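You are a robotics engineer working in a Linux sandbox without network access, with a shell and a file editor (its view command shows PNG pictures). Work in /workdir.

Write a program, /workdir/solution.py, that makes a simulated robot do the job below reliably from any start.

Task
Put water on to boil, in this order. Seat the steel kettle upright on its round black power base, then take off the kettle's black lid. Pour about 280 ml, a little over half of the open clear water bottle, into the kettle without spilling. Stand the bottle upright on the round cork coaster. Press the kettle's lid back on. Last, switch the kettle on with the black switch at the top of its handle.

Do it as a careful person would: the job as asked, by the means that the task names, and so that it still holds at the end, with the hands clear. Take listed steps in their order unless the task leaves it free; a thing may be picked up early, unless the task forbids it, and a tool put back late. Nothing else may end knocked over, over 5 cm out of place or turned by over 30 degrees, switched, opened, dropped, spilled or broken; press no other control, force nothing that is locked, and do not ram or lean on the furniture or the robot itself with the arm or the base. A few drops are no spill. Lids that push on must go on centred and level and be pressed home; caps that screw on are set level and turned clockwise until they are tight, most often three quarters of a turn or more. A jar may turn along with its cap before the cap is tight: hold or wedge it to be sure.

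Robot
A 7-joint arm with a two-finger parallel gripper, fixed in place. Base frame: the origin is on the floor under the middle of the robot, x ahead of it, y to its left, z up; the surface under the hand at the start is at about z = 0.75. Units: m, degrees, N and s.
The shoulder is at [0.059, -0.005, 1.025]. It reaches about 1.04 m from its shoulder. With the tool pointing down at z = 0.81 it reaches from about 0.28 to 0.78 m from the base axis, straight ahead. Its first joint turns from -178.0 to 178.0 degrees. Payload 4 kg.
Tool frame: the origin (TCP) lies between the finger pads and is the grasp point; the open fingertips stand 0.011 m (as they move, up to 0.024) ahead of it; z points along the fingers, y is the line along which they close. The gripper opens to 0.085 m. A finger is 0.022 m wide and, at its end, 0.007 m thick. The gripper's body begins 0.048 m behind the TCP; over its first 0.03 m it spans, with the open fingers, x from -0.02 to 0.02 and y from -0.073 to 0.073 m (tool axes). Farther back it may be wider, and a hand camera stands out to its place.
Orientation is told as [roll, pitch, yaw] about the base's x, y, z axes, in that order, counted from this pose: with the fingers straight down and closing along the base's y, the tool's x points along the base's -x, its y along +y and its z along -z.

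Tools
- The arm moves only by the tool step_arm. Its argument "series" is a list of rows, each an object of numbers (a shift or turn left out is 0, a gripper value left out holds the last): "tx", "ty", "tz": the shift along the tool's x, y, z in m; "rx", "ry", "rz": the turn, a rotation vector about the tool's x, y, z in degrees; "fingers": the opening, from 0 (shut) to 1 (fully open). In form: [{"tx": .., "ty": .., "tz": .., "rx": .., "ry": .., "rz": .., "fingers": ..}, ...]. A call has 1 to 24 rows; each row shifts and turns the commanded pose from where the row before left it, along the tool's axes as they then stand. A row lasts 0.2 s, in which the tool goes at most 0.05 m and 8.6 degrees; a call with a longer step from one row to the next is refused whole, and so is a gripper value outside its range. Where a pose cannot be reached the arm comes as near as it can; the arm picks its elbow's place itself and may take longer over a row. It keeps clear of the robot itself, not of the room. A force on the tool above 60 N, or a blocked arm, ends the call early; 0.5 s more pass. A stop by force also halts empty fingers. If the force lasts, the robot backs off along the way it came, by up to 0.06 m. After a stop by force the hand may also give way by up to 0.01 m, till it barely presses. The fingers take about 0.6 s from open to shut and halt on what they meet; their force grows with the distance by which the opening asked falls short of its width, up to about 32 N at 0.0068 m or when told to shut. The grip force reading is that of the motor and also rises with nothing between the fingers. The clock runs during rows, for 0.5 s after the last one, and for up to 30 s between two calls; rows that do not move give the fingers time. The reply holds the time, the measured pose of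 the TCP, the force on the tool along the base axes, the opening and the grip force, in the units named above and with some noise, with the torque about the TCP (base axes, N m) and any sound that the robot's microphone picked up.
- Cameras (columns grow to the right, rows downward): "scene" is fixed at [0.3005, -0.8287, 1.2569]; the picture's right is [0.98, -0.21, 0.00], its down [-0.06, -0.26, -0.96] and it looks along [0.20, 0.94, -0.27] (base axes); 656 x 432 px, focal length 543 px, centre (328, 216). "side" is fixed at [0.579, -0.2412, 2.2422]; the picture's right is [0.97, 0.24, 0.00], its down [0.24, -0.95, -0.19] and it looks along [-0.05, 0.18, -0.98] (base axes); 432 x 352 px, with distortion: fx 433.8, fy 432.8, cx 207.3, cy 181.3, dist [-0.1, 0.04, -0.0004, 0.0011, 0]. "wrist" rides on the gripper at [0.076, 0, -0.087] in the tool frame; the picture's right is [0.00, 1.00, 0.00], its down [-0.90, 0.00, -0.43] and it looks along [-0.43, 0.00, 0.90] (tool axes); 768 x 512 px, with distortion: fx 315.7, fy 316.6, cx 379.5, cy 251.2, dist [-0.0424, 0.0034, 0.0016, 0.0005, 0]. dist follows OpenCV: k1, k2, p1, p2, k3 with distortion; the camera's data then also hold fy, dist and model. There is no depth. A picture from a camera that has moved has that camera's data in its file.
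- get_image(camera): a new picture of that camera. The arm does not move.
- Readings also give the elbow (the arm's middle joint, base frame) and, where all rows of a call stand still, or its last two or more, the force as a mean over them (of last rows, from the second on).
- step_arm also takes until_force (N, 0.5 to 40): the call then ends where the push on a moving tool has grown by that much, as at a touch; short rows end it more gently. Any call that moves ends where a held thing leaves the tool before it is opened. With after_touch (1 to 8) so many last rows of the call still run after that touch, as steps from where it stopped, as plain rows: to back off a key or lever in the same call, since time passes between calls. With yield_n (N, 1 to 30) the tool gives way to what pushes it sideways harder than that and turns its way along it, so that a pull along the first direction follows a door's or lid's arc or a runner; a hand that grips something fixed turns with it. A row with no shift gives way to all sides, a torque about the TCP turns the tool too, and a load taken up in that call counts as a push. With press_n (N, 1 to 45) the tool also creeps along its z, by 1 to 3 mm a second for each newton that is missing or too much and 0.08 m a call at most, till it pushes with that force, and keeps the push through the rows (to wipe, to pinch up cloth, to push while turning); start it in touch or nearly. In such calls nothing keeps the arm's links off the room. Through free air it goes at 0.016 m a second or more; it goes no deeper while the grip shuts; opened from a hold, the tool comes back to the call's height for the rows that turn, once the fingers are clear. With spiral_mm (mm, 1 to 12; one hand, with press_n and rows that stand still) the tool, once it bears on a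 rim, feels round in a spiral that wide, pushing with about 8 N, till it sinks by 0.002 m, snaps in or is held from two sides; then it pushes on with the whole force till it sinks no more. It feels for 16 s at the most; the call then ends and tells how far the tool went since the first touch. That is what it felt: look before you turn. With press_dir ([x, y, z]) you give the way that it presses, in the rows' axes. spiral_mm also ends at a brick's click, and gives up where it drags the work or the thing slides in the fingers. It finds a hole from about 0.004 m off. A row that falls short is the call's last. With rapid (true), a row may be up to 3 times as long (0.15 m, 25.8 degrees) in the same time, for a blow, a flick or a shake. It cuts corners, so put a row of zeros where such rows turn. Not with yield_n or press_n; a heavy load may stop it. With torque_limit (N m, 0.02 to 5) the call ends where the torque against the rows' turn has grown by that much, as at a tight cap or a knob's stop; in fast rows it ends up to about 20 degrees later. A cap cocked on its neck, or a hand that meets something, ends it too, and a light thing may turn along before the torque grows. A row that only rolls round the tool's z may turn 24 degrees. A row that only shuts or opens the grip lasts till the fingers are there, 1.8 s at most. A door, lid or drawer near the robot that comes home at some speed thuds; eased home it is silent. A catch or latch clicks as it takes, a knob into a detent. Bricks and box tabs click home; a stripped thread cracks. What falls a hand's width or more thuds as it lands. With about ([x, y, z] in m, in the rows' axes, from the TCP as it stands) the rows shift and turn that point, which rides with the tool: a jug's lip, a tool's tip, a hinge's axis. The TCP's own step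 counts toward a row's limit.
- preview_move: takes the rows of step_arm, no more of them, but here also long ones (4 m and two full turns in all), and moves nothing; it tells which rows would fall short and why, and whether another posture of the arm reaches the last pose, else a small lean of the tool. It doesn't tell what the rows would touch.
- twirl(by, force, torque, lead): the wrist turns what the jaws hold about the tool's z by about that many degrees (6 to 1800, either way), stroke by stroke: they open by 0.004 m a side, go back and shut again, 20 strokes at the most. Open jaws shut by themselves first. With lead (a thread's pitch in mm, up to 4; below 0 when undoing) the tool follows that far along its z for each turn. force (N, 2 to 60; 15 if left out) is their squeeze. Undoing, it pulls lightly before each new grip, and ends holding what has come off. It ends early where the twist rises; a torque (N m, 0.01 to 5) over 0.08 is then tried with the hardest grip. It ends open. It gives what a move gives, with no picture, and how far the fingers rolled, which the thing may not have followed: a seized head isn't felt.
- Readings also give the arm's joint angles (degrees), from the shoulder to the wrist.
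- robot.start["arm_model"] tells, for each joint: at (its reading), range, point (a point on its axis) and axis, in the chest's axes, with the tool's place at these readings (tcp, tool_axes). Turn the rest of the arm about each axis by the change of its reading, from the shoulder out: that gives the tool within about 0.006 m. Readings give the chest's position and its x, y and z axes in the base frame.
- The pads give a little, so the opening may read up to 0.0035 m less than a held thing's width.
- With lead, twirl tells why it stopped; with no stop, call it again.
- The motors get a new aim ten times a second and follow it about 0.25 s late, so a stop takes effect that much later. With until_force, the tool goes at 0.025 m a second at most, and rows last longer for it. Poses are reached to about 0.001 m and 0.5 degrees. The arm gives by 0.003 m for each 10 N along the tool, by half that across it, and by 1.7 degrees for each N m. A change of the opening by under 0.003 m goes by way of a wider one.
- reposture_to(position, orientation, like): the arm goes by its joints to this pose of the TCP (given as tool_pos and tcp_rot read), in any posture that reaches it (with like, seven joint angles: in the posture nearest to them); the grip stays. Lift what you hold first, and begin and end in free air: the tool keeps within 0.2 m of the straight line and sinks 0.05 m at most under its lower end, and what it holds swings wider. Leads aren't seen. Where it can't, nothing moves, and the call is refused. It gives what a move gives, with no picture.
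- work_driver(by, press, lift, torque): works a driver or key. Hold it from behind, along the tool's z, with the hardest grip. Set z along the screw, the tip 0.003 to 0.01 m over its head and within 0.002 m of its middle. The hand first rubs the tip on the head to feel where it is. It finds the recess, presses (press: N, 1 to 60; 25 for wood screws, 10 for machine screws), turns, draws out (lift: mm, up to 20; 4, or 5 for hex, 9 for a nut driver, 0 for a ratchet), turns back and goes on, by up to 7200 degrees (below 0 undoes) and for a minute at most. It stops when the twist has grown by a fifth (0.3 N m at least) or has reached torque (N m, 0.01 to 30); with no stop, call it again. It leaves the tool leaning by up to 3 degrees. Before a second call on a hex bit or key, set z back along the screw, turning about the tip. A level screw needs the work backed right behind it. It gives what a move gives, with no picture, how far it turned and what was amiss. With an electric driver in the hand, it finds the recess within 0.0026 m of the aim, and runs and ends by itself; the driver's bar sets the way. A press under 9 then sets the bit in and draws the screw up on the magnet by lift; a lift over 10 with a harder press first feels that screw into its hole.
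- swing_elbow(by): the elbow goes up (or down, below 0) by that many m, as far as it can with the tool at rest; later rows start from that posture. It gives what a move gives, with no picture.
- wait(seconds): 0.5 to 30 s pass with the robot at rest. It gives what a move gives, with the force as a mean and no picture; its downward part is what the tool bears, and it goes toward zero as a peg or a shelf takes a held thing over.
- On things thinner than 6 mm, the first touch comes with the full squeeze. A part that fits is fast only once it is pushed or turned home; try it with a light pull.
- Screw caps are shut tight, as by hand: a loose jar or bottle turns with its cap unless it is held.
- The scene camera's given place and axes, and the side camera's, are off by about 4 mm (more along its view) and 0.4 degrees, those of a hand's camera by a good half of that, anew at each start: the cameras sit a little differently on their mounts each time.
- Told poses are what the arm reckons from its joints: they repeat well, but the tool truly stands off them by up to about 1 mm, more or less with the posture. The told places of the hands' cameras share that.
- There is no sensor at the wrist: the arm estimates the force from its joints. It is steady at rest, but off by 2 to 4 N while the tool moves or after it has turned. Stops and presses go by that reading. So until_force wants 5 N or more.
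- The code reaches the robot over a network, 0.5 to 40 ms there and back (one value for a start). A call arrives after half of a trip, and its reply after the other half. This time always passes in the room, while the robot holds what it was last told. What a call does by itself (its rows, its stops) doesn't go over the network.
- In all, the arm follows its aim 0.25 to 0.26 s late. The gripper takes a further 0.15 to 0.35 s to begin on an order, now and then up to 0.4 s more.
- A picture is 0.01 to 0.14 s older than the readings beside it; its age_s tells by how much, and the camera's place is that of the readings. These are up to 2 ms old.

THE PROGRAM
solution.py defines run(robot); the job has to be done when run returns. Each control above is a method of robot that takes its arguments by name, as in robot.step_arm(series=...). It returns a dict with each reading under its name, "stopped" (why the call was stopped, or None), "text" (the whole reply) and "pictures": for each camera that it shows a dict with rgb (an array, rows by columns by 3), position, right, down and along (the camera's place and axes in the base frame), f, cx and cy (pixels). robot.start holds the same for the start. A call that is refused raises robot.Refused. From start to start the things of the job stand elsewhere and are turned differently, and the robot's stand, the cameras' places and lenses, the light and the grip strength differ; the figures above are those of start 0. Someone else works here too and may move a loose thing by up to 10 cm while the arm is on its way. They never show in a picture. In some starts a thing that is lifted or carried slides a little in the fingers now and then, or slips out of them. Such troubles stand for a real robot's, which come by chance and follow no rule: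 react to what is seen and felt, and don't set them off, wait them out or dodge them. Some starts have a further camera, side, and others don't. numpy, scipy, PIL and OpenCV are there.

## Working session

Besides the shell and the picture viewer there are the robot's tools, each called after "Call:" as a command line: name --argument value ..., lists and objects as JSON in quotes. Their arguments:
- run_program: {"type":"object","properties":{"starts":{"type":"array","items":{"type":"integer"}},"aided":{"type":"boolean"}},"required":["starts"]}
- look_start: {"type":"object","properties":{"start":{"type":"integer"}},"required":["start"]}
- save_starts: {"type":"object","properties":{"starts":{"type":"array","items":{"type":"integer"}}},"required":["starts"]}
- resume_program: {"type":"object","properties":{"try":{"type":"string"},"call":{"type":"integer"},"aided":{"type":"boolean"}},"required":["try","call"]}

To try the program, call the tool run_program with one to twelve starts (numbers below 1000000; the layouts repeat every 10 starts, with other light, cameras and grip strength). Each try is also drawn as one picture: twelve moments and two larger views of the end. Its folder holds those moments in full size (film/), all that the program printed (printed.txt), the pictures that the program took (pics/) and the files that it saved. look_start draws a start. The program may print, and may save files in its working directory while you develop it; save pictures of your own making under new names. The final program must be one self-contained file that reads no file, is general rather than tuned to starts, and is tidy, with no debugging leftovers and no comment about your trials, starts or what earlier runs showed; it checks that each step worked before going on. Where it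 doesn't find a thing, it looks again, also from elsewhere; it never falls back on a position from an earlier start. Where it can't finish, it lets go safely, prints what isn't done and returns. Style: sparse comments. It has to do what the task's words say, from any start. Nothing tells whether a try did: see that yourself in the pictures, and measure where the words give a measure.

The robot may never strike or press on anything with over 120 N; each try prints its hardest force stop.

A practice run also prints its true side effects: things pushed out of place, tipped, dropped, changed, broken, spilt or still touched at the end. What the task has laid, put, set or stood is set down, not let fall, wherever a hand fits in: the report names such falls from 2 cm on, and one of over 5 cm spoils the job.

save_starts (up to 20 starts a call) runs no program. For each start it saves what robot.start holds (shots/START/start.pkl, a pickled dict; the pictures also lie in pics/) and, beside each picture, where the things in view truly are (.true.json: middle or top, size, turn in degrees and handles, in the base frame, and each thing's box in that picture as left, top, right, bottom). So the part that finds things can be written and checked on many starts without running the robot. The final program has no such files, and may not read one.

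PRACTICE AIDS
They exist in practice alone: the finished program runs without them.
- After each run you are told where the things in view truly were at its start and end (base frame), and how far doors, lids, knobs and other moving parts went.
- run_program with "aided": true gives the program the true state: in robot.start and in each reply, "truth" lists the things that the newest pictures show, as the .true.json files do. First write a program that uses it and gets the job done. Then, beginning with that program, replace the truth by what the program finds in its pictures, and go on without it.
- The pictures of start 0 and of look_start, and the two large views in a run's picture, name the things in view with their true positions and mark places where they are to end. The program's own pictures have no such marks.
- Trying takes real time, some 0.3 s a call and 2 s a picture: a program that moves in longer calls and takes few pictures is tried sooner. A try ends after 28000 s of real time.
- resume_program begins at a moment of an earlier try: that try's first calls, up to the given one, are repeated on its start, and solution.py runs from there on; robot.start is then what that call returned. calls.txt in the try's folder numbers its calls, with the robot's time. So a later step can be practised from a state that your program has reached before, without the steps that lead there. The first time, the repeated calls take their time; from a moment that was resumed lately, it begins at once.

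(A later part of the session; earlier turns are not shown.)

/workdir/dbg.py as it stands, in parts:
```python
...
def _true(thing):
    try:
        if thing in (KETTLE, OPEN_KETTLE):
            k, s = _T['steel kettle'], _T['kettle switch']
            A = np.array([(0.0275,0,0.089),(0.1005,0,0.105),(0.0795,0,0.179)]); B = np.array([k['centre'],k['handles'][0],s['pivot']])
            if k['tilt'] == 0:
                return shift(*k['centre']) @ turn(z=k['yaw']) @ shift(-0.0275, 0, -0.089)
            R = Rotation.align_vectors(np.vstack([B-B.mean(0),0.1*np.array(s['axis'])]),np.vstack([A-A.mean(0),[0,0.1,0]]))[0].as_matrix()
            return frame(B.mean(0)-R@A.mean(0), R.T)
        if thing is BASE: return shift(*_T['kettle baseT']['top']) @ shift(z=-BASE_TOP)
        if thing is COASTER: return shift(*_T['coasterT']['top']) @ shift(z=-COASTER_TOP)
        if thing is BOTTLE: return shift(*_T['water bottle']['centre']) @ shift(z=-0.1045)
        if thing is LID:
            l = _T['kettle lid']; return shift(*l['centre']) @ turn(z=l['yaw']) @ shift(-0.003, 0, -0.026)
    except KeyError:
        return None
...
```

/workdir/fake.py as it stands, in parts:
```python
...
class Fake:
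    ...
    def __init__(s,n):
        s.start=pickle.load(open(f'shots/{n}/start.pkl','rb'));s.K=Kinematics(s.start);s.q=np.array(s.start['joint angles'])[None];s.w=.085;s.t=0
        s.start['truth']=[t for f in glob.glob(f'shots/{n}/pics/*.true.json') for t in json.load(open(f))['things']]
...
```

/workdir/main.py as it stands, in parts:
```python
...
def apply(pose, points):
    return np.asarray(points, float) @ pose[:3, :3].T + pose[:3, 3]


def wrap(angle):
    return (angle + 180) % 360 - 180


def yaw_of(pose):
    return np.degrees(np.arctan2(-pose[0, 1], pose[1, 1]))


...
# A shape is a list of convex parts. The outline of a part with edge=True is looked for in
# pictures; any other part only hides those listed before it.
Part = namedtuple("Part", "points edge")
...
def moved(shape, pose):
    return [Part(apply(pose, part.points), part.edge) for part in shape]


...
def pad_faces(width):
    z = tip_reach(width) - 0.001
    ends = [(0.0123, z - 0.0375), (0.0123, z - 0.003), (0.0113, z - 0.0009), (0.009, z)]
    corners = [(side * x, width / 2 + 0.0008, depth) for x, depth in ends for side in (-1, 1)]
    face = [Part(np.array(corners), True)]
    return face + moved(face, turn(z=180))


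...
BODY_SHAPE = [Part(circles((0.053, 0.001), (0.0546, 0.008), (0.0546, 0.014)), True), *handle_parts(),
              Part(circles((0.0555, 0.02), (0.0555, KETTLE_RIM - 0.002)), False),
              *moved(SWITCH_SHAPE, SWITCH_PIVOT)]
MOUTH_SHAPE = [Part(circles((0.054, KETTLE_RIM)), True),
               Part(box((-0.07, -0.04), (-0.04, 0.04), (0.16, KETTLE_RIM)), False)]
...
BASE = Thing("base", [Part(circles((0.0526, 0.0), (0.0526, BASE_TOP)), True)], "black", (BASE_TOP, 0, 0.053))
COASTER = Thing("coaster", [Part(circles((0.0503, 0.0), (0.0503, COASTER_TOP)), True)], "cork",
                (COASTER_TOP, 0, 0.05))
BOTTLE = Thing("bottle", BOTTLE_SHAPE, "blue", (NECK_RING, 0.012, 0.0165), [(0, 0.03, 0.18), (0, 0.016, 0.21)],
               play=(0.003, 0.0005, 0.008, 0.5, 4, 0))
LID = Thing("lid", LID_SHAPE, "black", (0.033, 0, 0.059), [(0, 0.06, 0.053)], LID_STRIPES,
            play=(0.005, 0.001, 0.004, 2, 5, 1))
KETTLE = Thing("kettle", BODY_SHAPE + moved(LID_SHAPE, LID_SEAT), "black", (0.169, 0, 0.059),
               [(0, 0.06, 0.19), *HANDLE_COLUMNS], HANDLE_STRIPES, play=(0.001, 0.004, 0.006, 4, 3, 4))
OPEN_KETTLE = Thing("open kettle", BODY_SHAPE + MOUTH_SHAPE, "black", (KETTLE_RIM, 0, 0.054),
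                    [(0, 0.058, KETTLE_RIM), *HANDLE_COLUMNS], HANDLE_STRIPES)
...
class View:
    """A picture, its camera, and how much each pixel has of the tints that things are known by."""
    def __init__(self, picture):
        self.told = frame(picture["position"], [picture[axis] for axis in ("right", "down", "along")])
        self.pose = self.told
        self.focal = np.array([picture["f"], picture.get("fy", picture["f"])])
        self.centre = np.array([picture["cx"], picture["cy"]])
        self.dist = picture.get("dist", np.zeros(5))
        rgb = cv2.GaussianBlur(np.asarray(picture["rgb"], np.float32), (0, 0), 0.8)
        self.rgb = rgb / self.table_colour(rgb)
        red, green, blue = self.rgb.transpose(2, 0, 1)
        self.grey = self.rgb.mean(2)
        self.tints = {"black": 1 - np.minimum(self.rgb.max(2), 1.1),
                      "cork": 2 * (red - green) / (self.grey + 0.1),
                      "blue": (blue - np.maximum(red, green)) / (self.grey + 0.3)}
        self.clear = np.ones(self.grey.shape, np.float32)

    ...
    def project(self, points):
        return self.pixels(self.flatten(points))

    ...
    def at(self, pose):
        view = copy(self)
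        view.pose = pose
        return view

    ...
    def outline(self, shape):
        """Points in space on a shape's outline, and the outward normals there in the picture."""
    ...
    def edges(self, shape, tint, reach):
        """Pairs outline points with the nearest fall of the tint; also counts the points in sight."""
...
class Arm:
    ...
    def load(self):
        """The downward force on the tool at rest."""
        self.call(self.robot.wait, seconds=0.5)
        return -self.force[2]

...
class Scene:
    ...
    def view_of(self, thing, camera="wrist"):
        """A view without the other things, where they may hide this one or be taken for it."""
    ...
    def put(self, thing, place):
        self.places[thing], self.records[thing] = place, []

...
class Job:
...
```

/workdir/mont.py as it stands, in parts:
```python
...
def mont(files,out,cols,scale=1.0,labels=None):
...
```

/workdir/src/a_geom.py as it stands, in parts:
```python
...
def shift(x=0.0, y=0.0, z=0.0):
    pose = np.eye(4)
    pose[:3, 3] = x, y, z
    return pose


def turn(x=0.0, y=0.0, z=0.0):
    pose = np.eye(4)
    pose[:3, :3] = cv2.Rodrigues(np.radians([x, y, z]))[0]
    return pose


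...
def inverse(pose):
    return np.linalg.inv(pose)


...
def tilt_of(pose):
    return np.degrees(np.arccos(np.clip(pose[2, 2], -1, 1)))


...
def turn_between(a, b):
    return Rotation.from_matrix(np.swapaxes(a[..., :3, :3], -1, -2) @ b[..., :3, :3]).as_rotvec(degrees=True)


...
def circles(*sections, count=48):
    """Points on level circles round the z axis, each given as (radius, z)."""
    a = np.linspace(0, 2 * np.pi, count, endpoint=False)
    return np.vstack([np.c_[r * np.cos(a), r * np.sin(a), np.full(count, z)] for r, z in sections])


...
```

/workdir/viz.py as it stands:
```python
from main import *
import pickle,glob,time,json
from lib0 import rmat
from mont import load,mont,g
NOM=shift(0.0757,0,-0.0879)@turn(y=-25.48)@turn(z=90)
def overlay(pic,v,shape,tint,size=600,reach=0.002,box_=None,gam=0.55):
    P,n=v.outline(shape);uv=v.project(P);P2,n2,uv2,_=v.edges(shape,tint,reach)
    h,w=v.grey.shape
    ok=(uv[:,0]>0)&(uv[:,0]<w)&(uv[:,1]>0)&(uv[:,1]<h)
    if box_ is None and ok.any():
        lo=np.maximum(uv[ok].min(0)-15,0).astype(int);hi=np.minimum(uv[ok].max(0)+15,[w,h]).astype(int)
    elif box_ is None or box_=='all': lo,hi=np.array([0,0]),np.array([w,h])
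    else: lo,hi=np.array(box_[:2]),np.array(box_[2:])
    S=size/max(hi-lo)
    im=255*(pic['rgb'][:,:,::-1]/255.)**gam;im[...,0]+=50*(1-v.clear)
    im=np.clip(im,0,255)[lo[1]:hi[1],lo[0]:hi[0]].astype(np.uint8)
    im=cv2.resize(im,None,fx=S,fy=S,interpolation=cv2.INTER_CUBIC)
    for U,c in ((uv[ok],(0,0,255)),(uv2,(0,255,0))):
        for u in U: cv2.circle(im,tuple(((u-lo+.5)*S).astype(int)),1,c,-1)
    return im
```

```bash
cd /workdir; sed -i "s/print('\\\\n' \* 1500)/print('\\\\n' * 1500 + '.')/" dbg.py; tail -2 dbg.py; cat > lg.sh <<'E'
#!/bin/bash
# lg.sh run [pattern]
grep . runs/$1/printed.txt | grep -v get_image | sed -E "s/\{'stopped in row.*//; s/stopped in row ([0-9]+): the force on the tool changed.*/TOUCH\1/; s/np.float64//g; s/array//g; s/ +/ /g; s/\[ /[/g; s/ \]/]/g; s/ yaw -0.0 tilt 0.0//; s/ tilt 0.0//; s/truetilt/tt/; s/observe/obs/; s/ True//; s/'//g" | grep -E "${2:-.}" | cut -c1-${W:-170}
E
chmod +x lg.sh; ./lg.sh 012_start4 '^ [a-z]|^==|!!'; ./lg.sh 012_start8 '^ [a-oq-z]|^==|!!|pour'
```

```text
    print('END t', _S.t, 'calls', _S.n, 'switch', _T.get('kettle switch', {}).get('now'))
    print('\n' * 1500 + '.')
== survey t=0
 plan cost 0.38 of 7 cpu 0.0 {posture: ([0, -7, 0, 95, 0, 57, 0])}
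 obs kettle [1v 0.80/131] [0.6435 0.2137 0.75] yaw 84.5 ERR [1.9 -0.9 0.] dyaw -0.5 tt 0
 obs base [1v 0.97/58] [0.6714 -0.0165 0.75] ERR [3.4 -1.5 0.]
 obs bottle [1v 1.00/27] [0.6494 -0.2755 0.75] ERR [0.4 -4.5 0.5] tt 0
 obs coaster [1v 0.00/0 1v 0.32/17 1v 0.00/0 3v 0.75/67] [0.2981 -0.0847 0.75] ERR [0.1 -6.7 0.]
 calib scene [-2.6 1.6 -4.2] [0.01 -0.22 0.06]
 calib wrist [-0.7 -1.6 0.8] [-0.13 -0.06 0.18]
 calib side [0.4 0.6 -0.3] [-0.08 -0. 0.08]
 calibrated kettle [0.6445 0.2142 0.75] yaw 84.3 ERR [2.9 -0.4 0.] dyaw -0.7 tt 0
 calibrated base [0.6717 -0.015 0.75] ERR [3.7 0. 0.]
 calibrated bottle [0.6494 -0.2734 0.75] ERR [0.4 -2.4 0.5] tt 0
 calibrated coaster [0.2987 -0.0769 0.75] ERR [0.7 1.1 0.]
== seat_kettle t=8.3
 plan cost 2.83 of 460 cpu 1.0 {grasp: -90/48, posture: ([80, 33, 50, 88, 19, 39, -57]), height: 0.865, spot: [0. 0. 0.013] yaw 165.0}
 plan cost 3.12 of 460 cpu 1.0 {grasp: -90/48, posture: ([80, 33, 50, 88, 19, 39, -57]), height: 0.865, spot: [0. 0. 0.013] yaw 165.0}
 obs kettle [1v 0.76/116 1v 0.76/116 3v 0.64/280] [0.6443 0.2142 0.75] yaw 84.4 ERR [2.7 -0.4 0.] dyaw -0.6 tt 0
 obs kettle [1v 0.66/345 1v 0.24/63 1v 0.19/61 1v 0.66/345 3v 0.62/495] [0.6404 0.2151 0.75] yaw 83.7 ERR [-1.2 0.5 0.] dyaw -1.3 tt 0
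 grip kettle [1v 0.71/151 1v 0.82/174] slid [-0.6 1.9 -0.2] rot [-0.8 -0.7 1.2] tilt 1.2 ERR [2.1 2.2 -2.] dyaw -0.2 tt 0
 plan cost 0.92 of 21 cpu 0.1 {grasp: -90/48, height: 0.865, spot: [0. 0. 0.013] yaw 180.0}
 grip kettle [1v 0.71/151 1v 0.79/167] slid [-1.4 2.1 -0.] rot [-0.9 -1. 1.4] tilt 0.5 ERR [-0.9 2.6 -0.9] dyaw -0.2 tt 1
 obs base [1v 0.00/0 3v 0.67/41 3v 0.67/41 5v 0.83/136] [0.6717 -0.015 0.75] ERR [3.7 0. 0.]
 grip kettle [1v 0.62/138 1v 0.77/172] slid [-2. 2.7 -1.2] rot [-0.4 -1.5 1.3] tilt 1.2 ERR [-4.8 0.3 -1.2] dyaw -0.5 tt 2
 obs base [1v 0.00/0 3v 0.90/36 3v 0.90/36 5v 0.79/63] [0.6763 -0.0201 0.75] ERR [8.3 -5.1 0.]
 grip kettle [1v 0.61/138 1v 0.78/173] slid [-2.4 3. -1.2] rot [-0.7 -1.8 1.3] tilt 0.9 ERR [-4.9 1. -1.3] dyaw -0.4 tt 1
== survey t=0
 obs kettle [1v 0.73/122] [0.641 0.0817 0.75] yaw 148.8 ERR [1.4 5.9 0.] dyaw -0.2 tt 0
 obs base [1v 0.76/44] [0.8098 -0.0274 0.75] ERR [3.8 6.6 0.]
 obs bottle [1v 1.00/28] [0.5425 -0.1137 0.75] ERR [1.5 4.3 0.5] tt 0
 obs coaster [1v 0.32/17 1v 0.00/0 1v 0.15/8 3v 0.77/66] [0.3515 -0.2831 0.75] ERR [-1.5 -4.1 0.]
 calib scene [-0.6 -3.1 2.2] [-0.11 -0.09 0.12]
 calib wrist [4.3 1.2 1.6] [-0.09 0.14 0.21]
 calib side [0.5 1.3 -1.] [-0.14 0.13 0.06]
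 calibrated kettle [0.6386 0.0752 0.75] yaw 148.2 ERR [-1. -0.6 0.] dyaw -0.8 tt 0
 calibrated base [0.8077 -0.0337 0.75] ERR [1.7 0.3 0.]
 calibrated bottle [0.5411 -0.1181 0.75] ERR [0.1 -0.1 0.5] tt 0
 calibrated coaster [0.3525 -0.2784 0.75] ERR [-0.5 0.6 0.]
== seat_kettle t=8.1
 obs kettle [1v 0.78/118 1v 0.76/116 3v 0.77/374] [0.6387 0.0755 0.75] yaw 148.4 ERR [-0.8 -0.4 0.] dyaw -0.6 tt 0
 obs kettle [1v 0.64/300 1v 0.63/299 3v 0.70/554] [0.6386 0.0745 0.75] yaw 148.2 ERR [-1. -1.3 0.] dyaw -0.8 tt 0
 grip kettle [1v 0.65/155 1v 0.73/176] slid [-0.5 5. 1.2] rot [-1.2 -0.5 -0.3] tilt 1.2 ERR [-1.3 2.2 -1.7] dyaw -0.3 tt 0
 grip kettle [1v 0.64/141 1v 0.71/156] slid [-0.4 3.5 0.6] rot [0.1 -0.6 -0.1] tilt 1.4 ERR [-3. -0.3 -0.7] dyaw 0.2 tt 1
 obs base [1v 0.00/0 1v 0.00/0 1v 0.00/0 3v 0.87/53 3v 0.85/52 5v 0.76/128] [0.8077 -0.0333 0.75] ERR [1.7 0.7 0.]
 grip kettle [1v 0.69/164 1v 0.77/181] slid [-0.3 5. 1.7] rot [-1.2 -0.4 -0.3] tilt 0.2 ERR [-1.1 2.4 -2.2] dyaw -0.2 tt 1
 obs base [1v 0.00/0 3v 0.58/21 3v 0.71/24 3v 0.76/26 5v 0.74/50] [0.813 -0.0278 0.75] ERR [7. 6.2 0.]
 grip kettle [1v 0.68/160 1v 0.76/178] slid [-0.4 5. 1.6] rot [-1. -0.4 -0.4] tilt 0.2 ERR [-1.4 2.3 -1.8] dyaw -0.0 tt 1
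 !! steel kettle moved [0.79 -0.02 0.853] -> [0.788 -0.024 0.852] tilt 0 yaw 154.0
 !! kettle switch moved [0.734 0.012 0.945] -> [0.729 0.006 0.943] tilt None yaw None
 !! kettle lid moved [0.813 -0.032 0.925] -> [0.81 -0.035 0.925] tilt 0 yaw 154.0
 obs kettle [1v 0.64/324 1v 0.26/66 1v 0.17/71 1v 0.51/278] [0.8108 -0.0368 0.763] yaw 153.2 ERR [-2. -0.8 0.] dyaw -0.8 tt 0
 obs kettle [1v 0.35/39 1v 0.12/16 1v 0.10/18 1v 0.88/111 2v 0.64/410] [0.8109 -0.0369 0.763] yaw 152.5 ERR [-1.8 -0.8 0.] dyaw -1.5 tt 0
 stance kettle [2v 0.81/507] [0.8133 -0.0368 0.7621] yaw 153.3 tilt 0.7 ERR [0.6 -0.7 -0.9] dyaw -0.7 tt 0
== open_kettle t=49.0
 obs kettle [1v 0.95/152 1v 0.94/151 3v 0.63/505] [0.8111 -0.0369 0.763] yaw 152.2 ERR [-1.7 -0.8 0.] dyaw -1.8 tt 0
 obs kettle [1v 0.76/118 1v 0.77/120 3v 0.81/359] [0.8117 -0.0345 0.763] yaw 153.6 ERR [-1. 1.6 0.] dyaw -0.4 tt 0
 grip lid [1v 1.00/97 1v 1.00/97] slid [0.1 -0. 2.4] rot [0.2 -0.2 0.] tilt 0.4 ERR [-1.8 2.8 -1.9] dyaw 0.0 tt 0
 grip lid [1v 1.00/58 1v 1.00/58] slid [0.1 -0.1 2.5] rot [0.4 -0.3 -0.] tilt 0.1 ERR [-1.6 2.5 -2.] dyaw 0.0 tt 1
 grip lid [1v 0.99/96 1v 0.99/96] slid [-0.1 -0.1 2.1] rot [0.4 -0.5 -0.] tilt 0.4 ERR [-2. 1.8 -1.7] dyaw 0.2 tt 1
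 grip lid [1v 1.00/96 1v 1.00/96] slid [-0. -0.1 2.5] rot [0.2 -0.6 -0.] tilt 0.2 ERR [-2.2 2.3 -1.5] dyaw 0.1 tt 1
 obs open kettle [1v 0.51/54 1v 0.16/18 1v 0.92/91 1v 0.92/91] [0.811 -0.0366 0.763] yaw 153.7 ERR [-1.7 -0.5 0.] dyaw -0.3 tt 0
 obs bottle [1v 1.00/15 1v 1.00/15 3v 0.86/31 3v 0.86/31 5v 0.94/73] [0.541 -0.1184 0.75] ERR [-0. -0.4 0.5] tt 0
 obs coaster [1v 0.00/0 3v 1.00/86 3v 1.00/86 5v 1.00/161] [0.3524 -0.2785 0.75] ERR [-0.6 0.5 0.]
 obs open kettle [1v 0.52/55 1v 0.13/15 1v 0.21/27 1v 0.92/91 2v 0.92/182] [0.811 -0.0366 0.763] yaw 153.7 ERR [-1.7 -0.5 0.] dyaw -0.3 tt 0
 stance open kettle [2v 0.91/176] [0.814 -0.0386 0.7603] yaw 153.1 tilt 0.9 ERR [1.2 -2.5 -2.7] dyaw -0.9 tt 0
== pour t=91.6
 obs bottle [1v 1.00/38 1v 1.00/38 3v 0.94/60] [0.5407 -0.1177 0.75] ERR [-0.3 0.3 0.5] tt 0
 obs bottle [1v 1.00/70 1v 1.00/70 3v 0.89/108] [0.5411 -0.1161 0.75] ERR [0.1 1.9 0.5] tt 0
 grip bottle [1v 0.98/182 1v 0.98/183] slid [-6.7 0.3 2.5] rot [-0.1 -1.6 0.] tilt 1.7 ERR [-1.5 -3.9 -1.9] tt 0
 grip bottle [1v 1.00/185 1v 1.00/185] slid [-5.3 0.5 2.7] rot [0. -1.7 0.] tilt 0.3 ERR [5. 2.8 -2.] tt 2
 obs open kettle [1v 0.31/63 1v 0.20/43 1v 0.89/71 3v 0.87/247] [0.8113 -0.0366 0.763] yaw 153.6 ERR [-1.4 -0.6 0.] dyaw -0.4 tt 0
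 grip bottle [1v 0.86/160 1v 0.86/160] slid [-5.7 0.6 3.3] rot [0.2 -1.7 0.] tilt 39.6 ERR [5.1 1.8 -1.6] tt 40
 obs open kettle [1v 0.26/40 1v 0.00/0 1v 1.00/22 3v 0.83/172] [0.8113 -0.0366 0.763] yaw 153.6 ERR [-1.4 -0.6 0.] dyaw -0.4 tt 0
 grip bottle [1v 0.70/129 1v 0.70/130] slid [-5.7 0.5 4.2] rot [0.2 -1.7 0.] tilt 86.7 ERR [5.4 -0.5 -0.7] tt 87
poured 0.96
== stand_bottle t=148.7
 grip bottle [1v 0.99/184 1v 1.00/185] slid [-6.3 0.6 3.] rot [0. -1.6 0.] tilt 0.2 ERR [2.4 -4. -2.2] tt 2
 obs coaster [1v 0.00/0 3v 1.00/86 3v 1.00/86 5v 1.00/142] [0.3521 -0.2788 0.75] ERR [-0.9 0.2 0.]
 grip bottle [1v 0.99/185 1v 1.00/186] slid [-7. 0.3 2.5] rot [-0.1 -1.9 -0.] tilt 0.4 ERR [-1. -5.1 -2.] tt 2
 obs coaster [1v 0.00/0 3v 0.95/73 3v 0.95/73 5v 0.97/129] [0.352 -0.2789 0.75] ERR [-1. 0.1 0.]
 grip bottle [1v 0.99/183 1v 0.99/184] slid [-6.9 0.2 2.7] rot [-0.1 -1.8 0.] tilt 0.1 ERR [-0.8 -4.6 -1.5] tt 2
 obs bottle [1v 1.00/71 1v 1.00/71] [0.3547 -0.2698 0.756] ERR [-0.3 1.2 0.5] tt 0
== close_kettle t=168.0
 obs open kettle [1v 0.33/38 1v 0.12/15 1v 0.21/27 1v 0.93/92 3v 0.84/174] [0.8115 -0.0365 0.763] yaw 153.1 ERR [-1.2 -0.5 0.] dyaw -0.9 tt 0
 obs lid [1v 0.98/64 1v 0.97/64 1v 0.98/64] [0.6894 0.1649 0.75] yaw 176.8 ERR [-1.6 -0.9 0.] dyaw -2.2 tt 0
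 obs lid [1v 0.99/92 1v 1.00/93 2v 1.00/158] [0.6888 0.1663 0.75] yaw 178.4 ERR [-2.2 0.4 0.] dyaw -0.6 tt 0
 obs lid [1v 0.96/128 1v 0.96/128 3v 0.79/230] [0.6879 0.1665 0.75] yaw 179.3 ERR [-3.1 0.5 0.] dyaw 0.3 tt 0
 grip lid [1v 1.00/98 1v 1.00/98] slid [0.3 -0.1 2.3] rot [0.5 -0.2 -0.] tilt 0.7 ERR [-2. 1.7 -2.1] dyaw 0.5 tt 0
 grip lid [1v 1.00/49 1v 1.00/49] slid [0.5 -0.1 2.1] rot [0.4 -0.1 -0.] tilt 0.2 ERR [-2.5 2. -1.4] dyaw 1.0 tt 1
 obs open kettle [1v 0.48/109 1v 0.11/23 1v 0.12/19 1v 0.84/108 3v 0.77/190] [0.8106 -0.034 0.763] yaw 153.9 ERR [-2.1 2. 0.] dyaw -0.1 tt 0
 grip lid [1v 1.00/98 1v 1.00/98] slid [0.6 -0.3 2.2] rot [0.9 -0.2 -0.1] tilt 0.6 ERR [-2. 2. -1.6] dyaw 1.0 tt 1
 obs open kettle [1v 0.23/36 1v 0.00/0 3v 0.93/114 3v 0.93/113 5v 0.86/301] [0.8111 -0.0344 0.763] yaw 153.9 ERR [-1.6 1.7 0.] dyaw -0.1 tt 0
 grip lid [1v 1.00/96 1v 1.00/96] slid [0.8 -0.3 2.1] rot [0.8 -0.2 -0.1] tilt 0.3 ERR [-2. 1.9 -2.3] dyaw 1.0 tt 1
```

View /workdir/runs/012_start8/film.png

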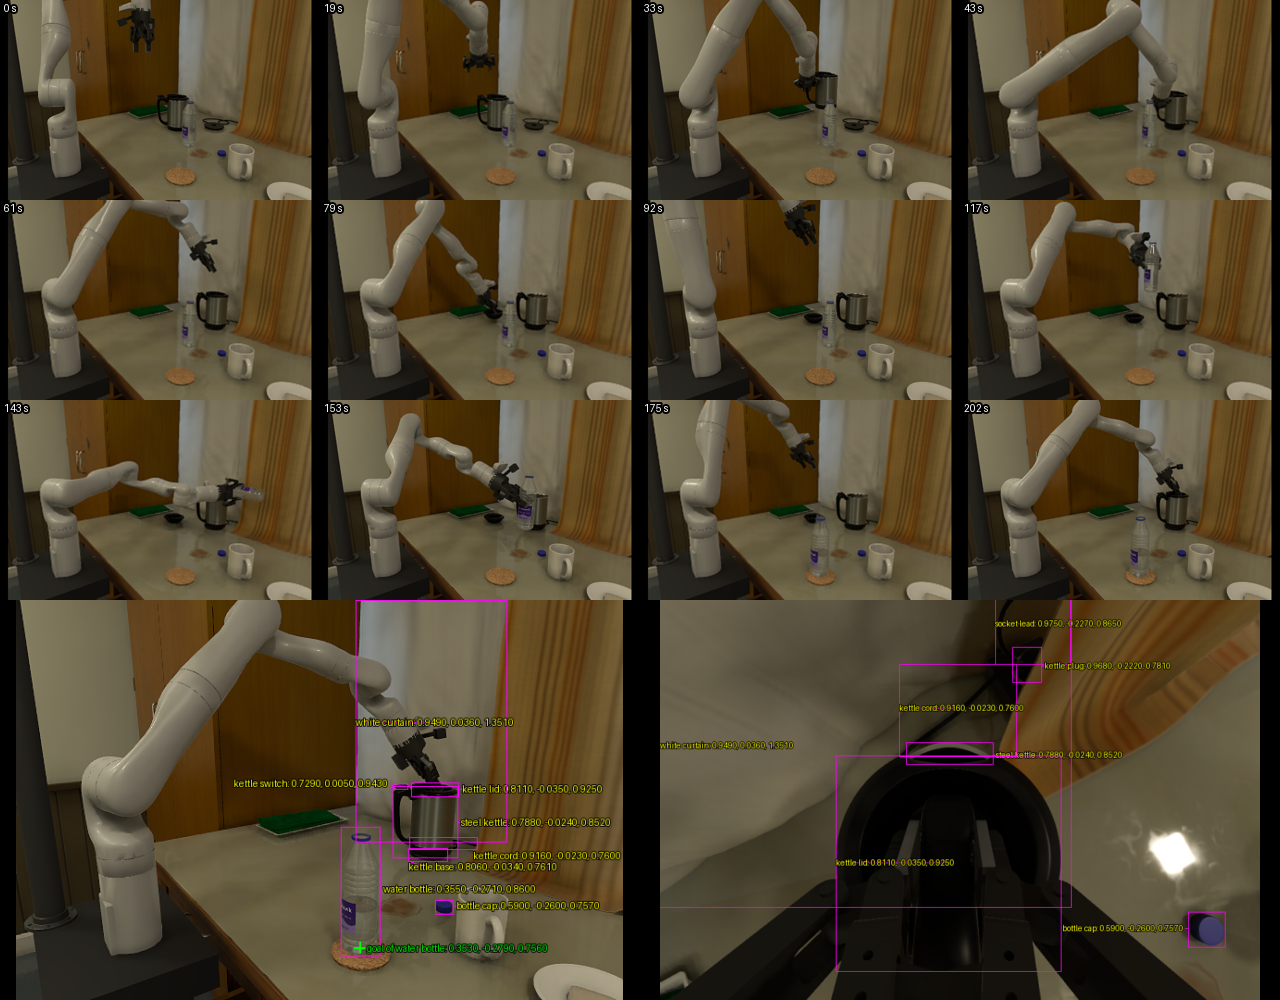

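```bash
cd /workdir && cat > rp.py <<'E'
# offline replay of logged observations
from viz import *
import main,re,os,sys
np.set_printoptions(suppress=True,linewidth=180,precision=4)
TH={t.name:t for t in (KETTLE,OPEN_KETTLE,LID,BASE,COASTER,BOTTLE)}
class Run:
    Refused=ValueError
    def __init__(s,name):
        s.d='runs/'+name;s.name=name;s.log=[]
        with open(s.d+'/log.pkl','rb') as f:
            try:
                while 1: s.log.append(pickle.load(f))
            except EOFError: pass
        calls=[int(l.split()[0]) for l in open(s.d+'/calls.txt') if 'get_image' in l]
        fs=[f for f in sorted(glob.glob(s.d+'/pics/*.png')) if '/000_' not in f]
        s.files=dict(zip(calls,fs));n=int(name.split('start')[1])
        s.start=pickle.load(open(f'shots/{n if os.path.exists(f"shots/{n}") else n%10}/start.pkl','rb'))
        if os.path.exists(s.d+'/start.pkl'): s.start=pickle.load(open(s.d+'/start.pkl','rb'))
        s.start['pictures']={f[f.rindex('_')+1:-4]:load(f) for f in glob.glob(s.d+'/pics/000_*.png')}
    def near(s,n):
        lo=n
        while lo in s.files: lo-=1
        hi=n+1
        while hi in s.files: hi+=1
        out={s.files[i][s.files[i].rindex('_')+1:-4]:s.files[i] for i in range(lo+1,hi)}
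        return out if n else {c:s.d+f'/pics/000_{c}.png' for c in s.start['pictures']}
    def get_image(s,camera):
        f=s.near(s.n).get(camera)
        p=load(f) if f else {**s.start['pictures'][camera],'position':np.array([0,0,-9.]),'along':np.array([0,0,-1.]),'right':np.array([1.,0,0]),'down':np.array([0,-1.,0])}
        return {'pictures':{camera:p}}
    def job(s,e):
        s.n=e['n'];j=Job(s);a,sc=j.arm,j.scene
        a.pose,a.width,a.posture=e['tool'],e['width'],e['posture']
        for k,p in e['places'].items(): sc.put(TH[k],p)
        sc.errors=dict(e['errors']);sc.held=TH.get(e['held']);sc.grip=e['grip']
        return j
    def pic(s,c='wrist'): return s.get_image(c)['pictures'][c]
def err(th,p,e):
    t=e['true'][th.name];c={BOTTLE:(0,0,.1045),LID:(.003,0,.026)}.get(th,(0,0,0))
    return np.r_[(apply(p,c)-apply(t,c))*1000,wrap(yaw_of(p)-yaw_of(t)) if th.marks else 0].round(1)
E
cat > t8.py <<'E'
from rp import *
o=[]
for name in ('012_start4','012_start8','012_start2'):
    r=Run(name);es=[e for e in r.log if e['thing']=='base']
    e={**es[0],'errors':es[1]['errors']};j=r.job(e);T=e['true']['base']
    o.append(overlay(r.pic(),j.scene.view_of(BASE),moved(BASE.shape,T),'black',380,0.004))
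    e['n']=0;j=r.job(e);v=View(r.pic());o.append(overlay(r.pic(),v.at(v.told@e['errors']['wrist']),moved(BASE.shape,T),'black',380,0.004))
    for e,c in ((es[1],'side'),(es[2],'scene')):
        j=r.job(e);o.append(overlay(r.pic(c),j.scene.view_of(BASE,c),moved(BASE.shape,T),'black',380,0.004))
mont(o,'v/a.png',4)
E
python3 t8.py;  ./lg.sh 012_start2 'w0.05[56]|grip bottle|poured' | cut -c1-120
```

```text
 #66 t112.8 step1 p[0.7293 -0.2982 0.8568] F[-0.4 0.4 1.4] w0.0563/14 q[-55 62 -40 103 -1 -39 40] {mean force: [-0.07, -
 #67 t114.3 step5 p[0.7292 -0.2987 0.8757] F[-0.8 -0.3 -5.3] w0.0556/20 q[-55 60 -40 104 -2 -37 39] 
 grip bottle [1v 1.00/189 1v 1.00/189] slid [-1.4 0.6 -0.6] rot [0.6 -0.8 -0.] tilt 1.1 ERR [3.3 -2.5 0.9] tt 0
 #69 t116.7 step6 p[0.7312 -0.2985 0.9716] F[-0.7 0.2 -4.3] w0.0556/20 q[-54 46 -40 102 -11 -24 39] 
 #70 t119.5 step11 p[0.7347 -0.0862 0.9697] F[-0.7 0.9 -4.2] w0.0556/20 q[-63 75 -79 81 19 33 63] 
 #71 t120.6 step3 p[0.734 -0.0873 0.9742] F[-0.4 0.7 -4.4] w0.0556/20 q[-63 75 -80 80 19 34 64] 
 #72 t121.6 wait0 p[0.734 -0.0873 0.9742] F[-0.9 0.8 -4.2] w0.0556/20 q[-63 75 -80 80 19 34 64] {mean force: [-0.53, 0.7
 grip bottle [1v 0.99/186 1v 0.99/186] slid [-1.4 0.9 -0.2] rot [0.5 -1. -0.] tilt 0.4 ERR [3.7 1.2 0.9] tt 1
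 #74 t125.0 step12 p[0.7273 -0.0823 0.9766] F[-0.9 -1.6 -4.3] w0.0556/20 q[-66 68 -72 101 37 -2 77] 
 grip bottle [1v 0.98/185 1v 0.98/185] slid [-1.2 1.4 0.3] rot [0.6 -1.1 -0.] tilt 39.5 ERR [2.9 1.1 1.1] tt 40
 #76 t131.1 step24 p[0.736 -0.0902 0.9594] F[0.4 -1.5 -4.] w0.0560/21 q[-59 69 -53 109 48 -40 104] 
 #77 t136.4 step24 p[0.7363 -0.0909 0.9637] F[-0.1 -3.3 -1.5] w0.0556/20 q[-59 70 -51 109 50 -44 108] {mean force: [-0.0
 #78 t140.3 step17 p[0.7363 -0.0909 0.9637] F[-0.3 -3. -1.3] w0.0556/20 q[-59 70 -51 109 50 -44 108] {mean force: [-0.23
 grip bottle [1v 0.81/152 1v 0.81/153] slid [-1.1 1.5 1.2] rot [0.6 -0.9 0.] tilt 86.6 ERR [3.2 1. 1.1] tt 87
 #80 t144.7 step18 p[0.7326 -0.0862 0.9767] F[0. 1.5 -2.3] w0.0556/20 q[-63 75 -81 81 22 34 61] 
 #81 t145.7 wait0 p[0.7325 -0.0864 0.9767] F[0.7 1.7 -2.] w0.0556/19 q[-63 75 -81 81 22 34 61] {mean force: [0.34, 1.61,
poured 2.4
 #82 t147.9 step8 p[0.7332 -0.0874 1.0972] F[-0.3 -0.4 -2.] w0.0556/20 q[-62 64 -84 72 17 44 55] 
 #83 t150.9 step12 p[0.4526 -0.0515 1.097] F[-0.5 1.2 -1.] w0.0556/20 q[-87 69 -101 96 10 68 69] 
 grip bottle [1v 0.99/189 1v 0.99/188] slid [0.4 1.2 -0.6] rot [0.2 -0.6 -0.] tilt 0.6 ERR [1.5 0.6 2.1] tt 1
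 #87 t153.5 step8 p[0.2941 -0.0301 1.098] F[0.3 0.7 -1.4] w0.0556/20 q[-97 72 -110 107 6 81 72] 
 grip bottle [1v 0.99/189 1v 0.99/188] slid [0.6 1.2 -0.6] rot [0.2 -0.4 -0.] tilt 0.6 ERR [1.3 1.3 2.1] tt 1
 #91 t157.2 step13 p[0.2954 -0.0272 0.8856] F[-0.4 2.1 0.5] w0.0556/20 q[-96 92 -88 117 29 71 82] 
 grip bottle [1v 1.00/190 1v 0.99/189] slid [0.6 1.1 -1.] rot [0.3 -0.5 -0.] tilt 0.4 ERR [0.5 1.2 2.1] tt 1
 #93 t159.1 step3 p[0.2956 -0.0282 0.8765] F[-0.8 0.8 -0.8] w0.0556/13 q[-97 92 -87 117 30 71 83] 
 #94 t161.1 step14 p[0.2959 -0.0278 0.8669] F[-0.4 0.3 0.1] w0.0556/13 q[-97 93 -86 117 31 70 84] TOUCH7
```

View /workdir/v/a.png

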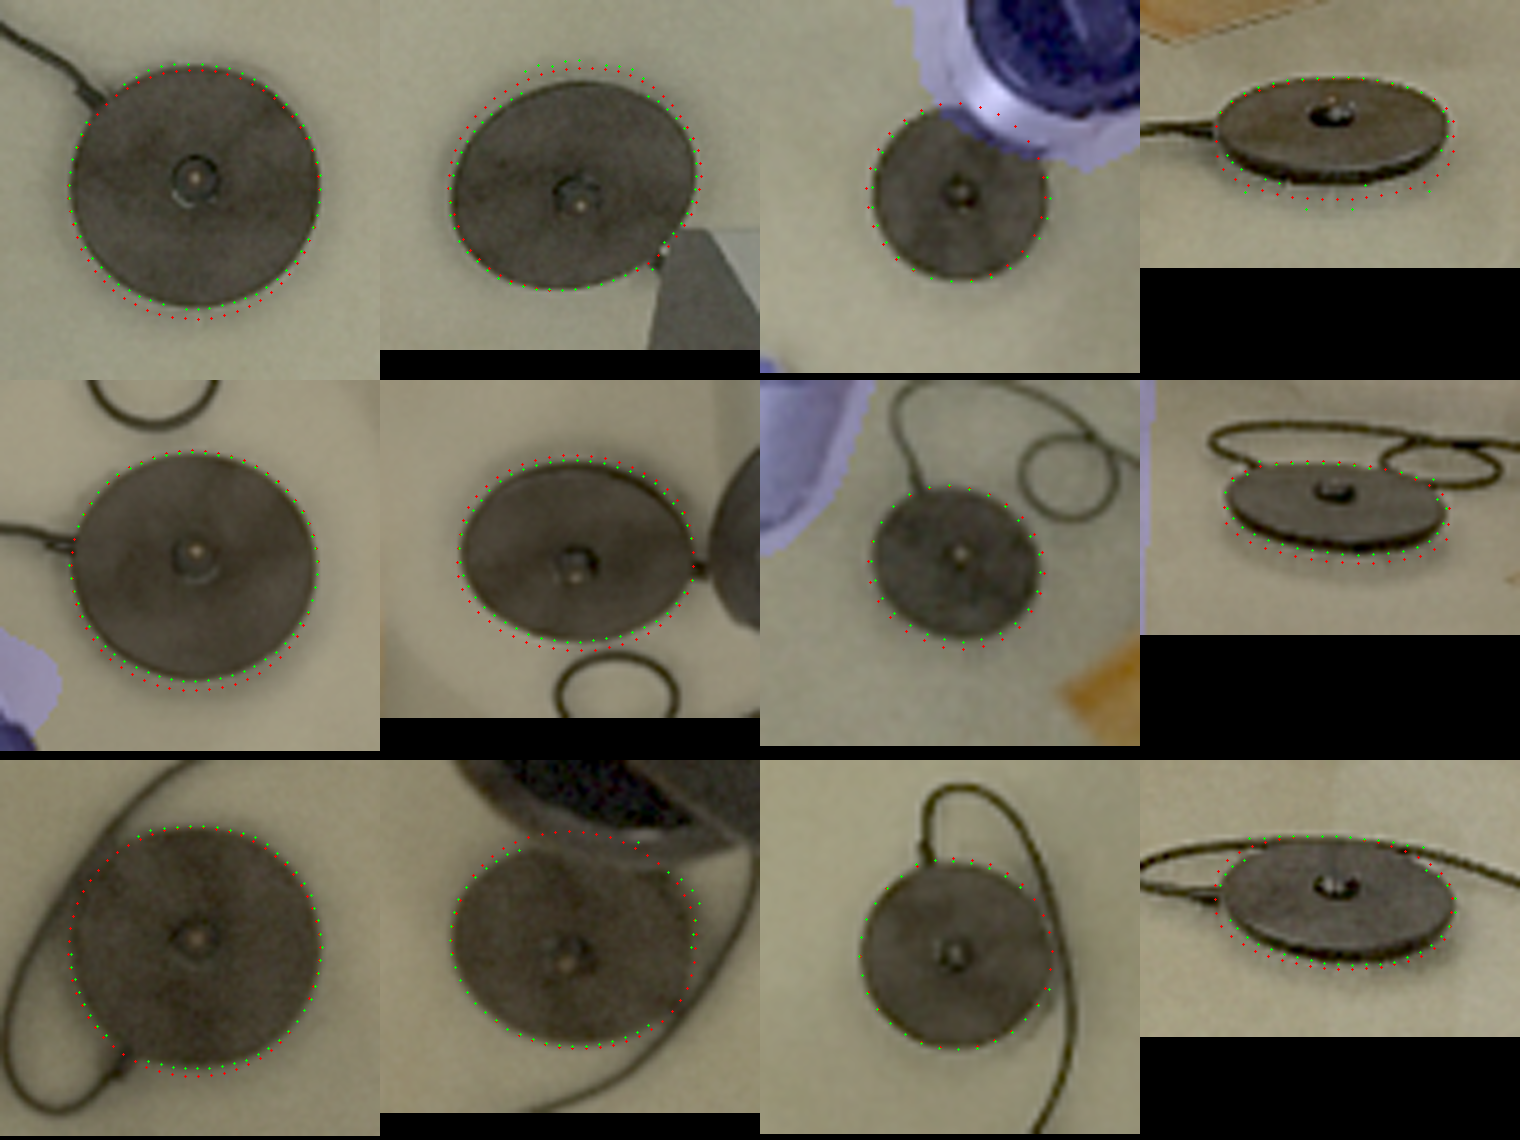

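```bash
cd /workdir && cat > t9.py <<'E'
from rp import *
from scipy.spatial import cKDTree
runs=sys.argv[1:]
P=dict(br=(.0526,.001),bz0=(.007,.002),bz1=(.013,.001),cr=(.0503,.001),cz0=(0.001,.002),rr=(.0155,.001),rz0=(.194,.002),rz1=(.198,.002),rdx=(0,.002),rdy=(0,.002),
 mr=(.054,.002),mh=(.165,.002),mdx=(0,.001),kx=(0,.001),ky=(0,.001),kh=(0,.001),lx=(0,.003),ly=(0,.001),lz=(0,.002),pw=(0,.002),pz=(0,.002),px=(0,.001),po=(0,.001))
G=len(P);obs=[]
for k,name in enumerate(runs):
    r=Run(name);E=r.log[-1]['errors']['wrist'];rv=turn_between(np.eye(4),E)
    for i in range(6): P[f'm{k}_{i}']=(0,.003 if i<3 else .3)
    mnt=inverse(r.log[0]['tool'])
    e0={**r.log[0],'n':0};e0['tool']=View(r.start['pictures']['wrist']).told@inverse(NOM)
    es=[{**e0,'thing':t,'true':r.log[4]['true'],'T':r.log[4]['T']} for t in ('base','coaster','bottle','kettle')]
    for a,b in zip(r.log,r.log[1:]):
        if a['kind']=='observe' and not a['held']: es.append(a)
    for e in es:
        th=TH[e['thing']];T=e['true'][th.name]
        if T is None or tilt_of(T)>0.5: continue
        e={**e,'errors':{c:np.eye(4) for c in e['errors']}};j=r.job(e);v=j.scene.view_of(th);v.rgb=v.grey=None;v.tints={th.tint:v.tints[th.tint]}
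        if th is BOTTLE: T=T@turn(z=e['T']['water bottle']['yaw'])@shift(z=0.0005)
        obs.append((k,v.at(np.eye(4)),th,inverse(v.told)@T,E))
    for n in (0,1):
        r.n=n;v=View(r.pic());obs.append((k,v.at(np.eye(4)),None,inverse(NOM),E))
names=list(P);x0=np.array([P[n][0] for n in names],float);sg=np.array([P[n][1] for n in names]);x=x0.copy()
for k,*_,E in obs: x[G+6*k:G+6*k+6]=np.r_[E[:3,3],turn_between(np.eye(4),E)]
def shapes(x):
    d=SimpleNamespace(**dict(zip(names,x)));K=shift(d.kx,d.ky,d.kh)
    return {BASE:[Part(circles((d.br,d.bz0),(d.br,d.bz1)),True)],COASTER:[Part(circles((d.cr,d.cz0),(d.cr,.006)),True)],
     BOTTLE:[Part(circles((d.rr,d.rz0),(d.rr,d.rz1))+[d.rdx,d.rdy,0],True)],KETTLE:moved(KETTLE.shape,K),LID:moved(LID.shape,shift(d.lx,d.ly,d.lz)),
     OPEN_KETTLE:moved(BODY_SHAPE+[Part(circles((d.mr,d.mh))+[d.mdx,0,0],True),MOUTH_SHAPE[1]],K),
     None:[Part(p.points*[1+d.px/.0123,1,1]+[d.po,0,d.pz],True) for p in pad_faces(0.085+d.pw)]}
def sh(o,x,S): m=x[G+6*o[0]:][:6];return moved(S[o[2]],inverse(shift(*m[:3])@turn(*m[3:]))@o[3])
for reach in (.004,.002,.0015,.001):
    S=shapes(x);ED=[o[1].edges(sh(o,x,S),o[2].tint if o[2] else 'black',reach)[2] for o in obs]
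    def res(x,only=None):
        out=[];S=shapes(x)
        for i,(o,e) in enumerate(zip(obs,ED)):
            if only is not None and o[0]!=only: out.append(R0[i]);continue
            if not len(e): out.append(np.zeros(0));continue
            p,n=o[1].outline(sh(o,x,S));uv=o[1].project(p);i=cKDTree(uv).query(e)[1];out.append(((uv[i]-e)*n[i]).sum(1))
        return out
    R0=res(x);r=np.concatenate(R0);J=np.stack([(np.concatenate(res(x+0.1*sg*e,None if i<G else (i-G)//6))-r)/0.1 for i,e in enumerate(np.eye(len(x)))],1);u=(x-x0)/sg;s=0*u
    ok=abs(J).max(1)<40;J,r=J[ok],r[ok]
    for _ in range(8):
        l=r+J@s;w=0.3/(1+(l/max(.7,1.5*np.median(abs(l))))**2);A=J.T*w;s=-np.linalg.solve(A@J+np.eye(len(x)),A@r+u)
    x=x+s*sg;print(len(r),np.median(abs(r)))
print({n:round(float(v),4) for n,v in zip(names[:G],x)})
for k,name in enumerate(runs):
    E=[o[4] for o in obs if o[0]==k][0];m=x[G+6*k:][:6];print(name,(m*[1e3,1e3,1e3,1,1,1]).round(2),'used',np.r_[E[:3,3]*1e3,turn_between(np.eye(4),E)].round(2));np.save(f'runs/{name}/mount.npy',shift(*m[:3])@turn(*m[3:]))
E
time python3 t9.py 012_start4 012_start8 012_start2 012_start0
```

```text
9861 1.1623661017790536
9448 0.6033213532852192
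9070 0.5543174005330758
8729 0.503465675925472
{'br': 0.0524, 'bz0': 0.0079, 'bz1': 0.013, 'cr': 0.0504, 'cz0': 0.0004, 'rr': 0.0155, 'rz0': 0.1945, 'rz1': 0.1981, 'rdx': -0.0002, 'rdy': -0.0001, 'mr': 0.0541, 'mh': 0.1627, 'mdx': -0.0002, 'kx': 0.0001, 'ky': -0.0003, 'kh': -0.0005, 'lx': 0.0026, 'ly': -0.0012, 'lz': -0.0021, 'pw': -0.0034, 'pz': -0.0043, 'px': -0.0006, 'po': 0.0029}
012_start4 [-1.31 -1.78  0.19 -0.27 -0.01 -0.2 ] used [-0.74 -1.56  0.78 -0.13 -0.06  0.18]
012_start8 [ 4.24 -0.26  1.37 -0.33  0.12  0.2 ] used [ 4.3   1.24  1.62 -0.09  0.14  0.21]
012_start2 [ 1.82  1.72 -0.33 -0.19 -0.23  0.06] used [ 2.25  1.09 -1.75 -0.19 -0.16  0.03]
012_start0 [-0.51  2.99 -0.74 -0.2  -0.06  0.06] used [-0.63  2.23  0.44 -0.29 -0.07 -0.11]
real	0m34.954s
user	0m33.163s
sys	0m0.405s
```

```bash
cd /workdir && cat > t10.py <<'E'
from rp import *
o=[]
for name in ('012_start4','012_start8'):
    r=Run(name);r.n=1;E=np.load(r.d+'/mount.npy');v=View(r.pic()).at(NOM@E)
    o+= [overlay(r.pic(),v,pad_faces(.085),'black',600,.002,b) for b in ([165,315,305,455],[455,315,595,455])]
    o.append(overlay(r.pic(),v,pad_faces(.085),'black',600,.002,[0,250,768,512]))
mont(o,'v/a.png',3)
E
python3 t10.py
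```

```text
(no output)
```

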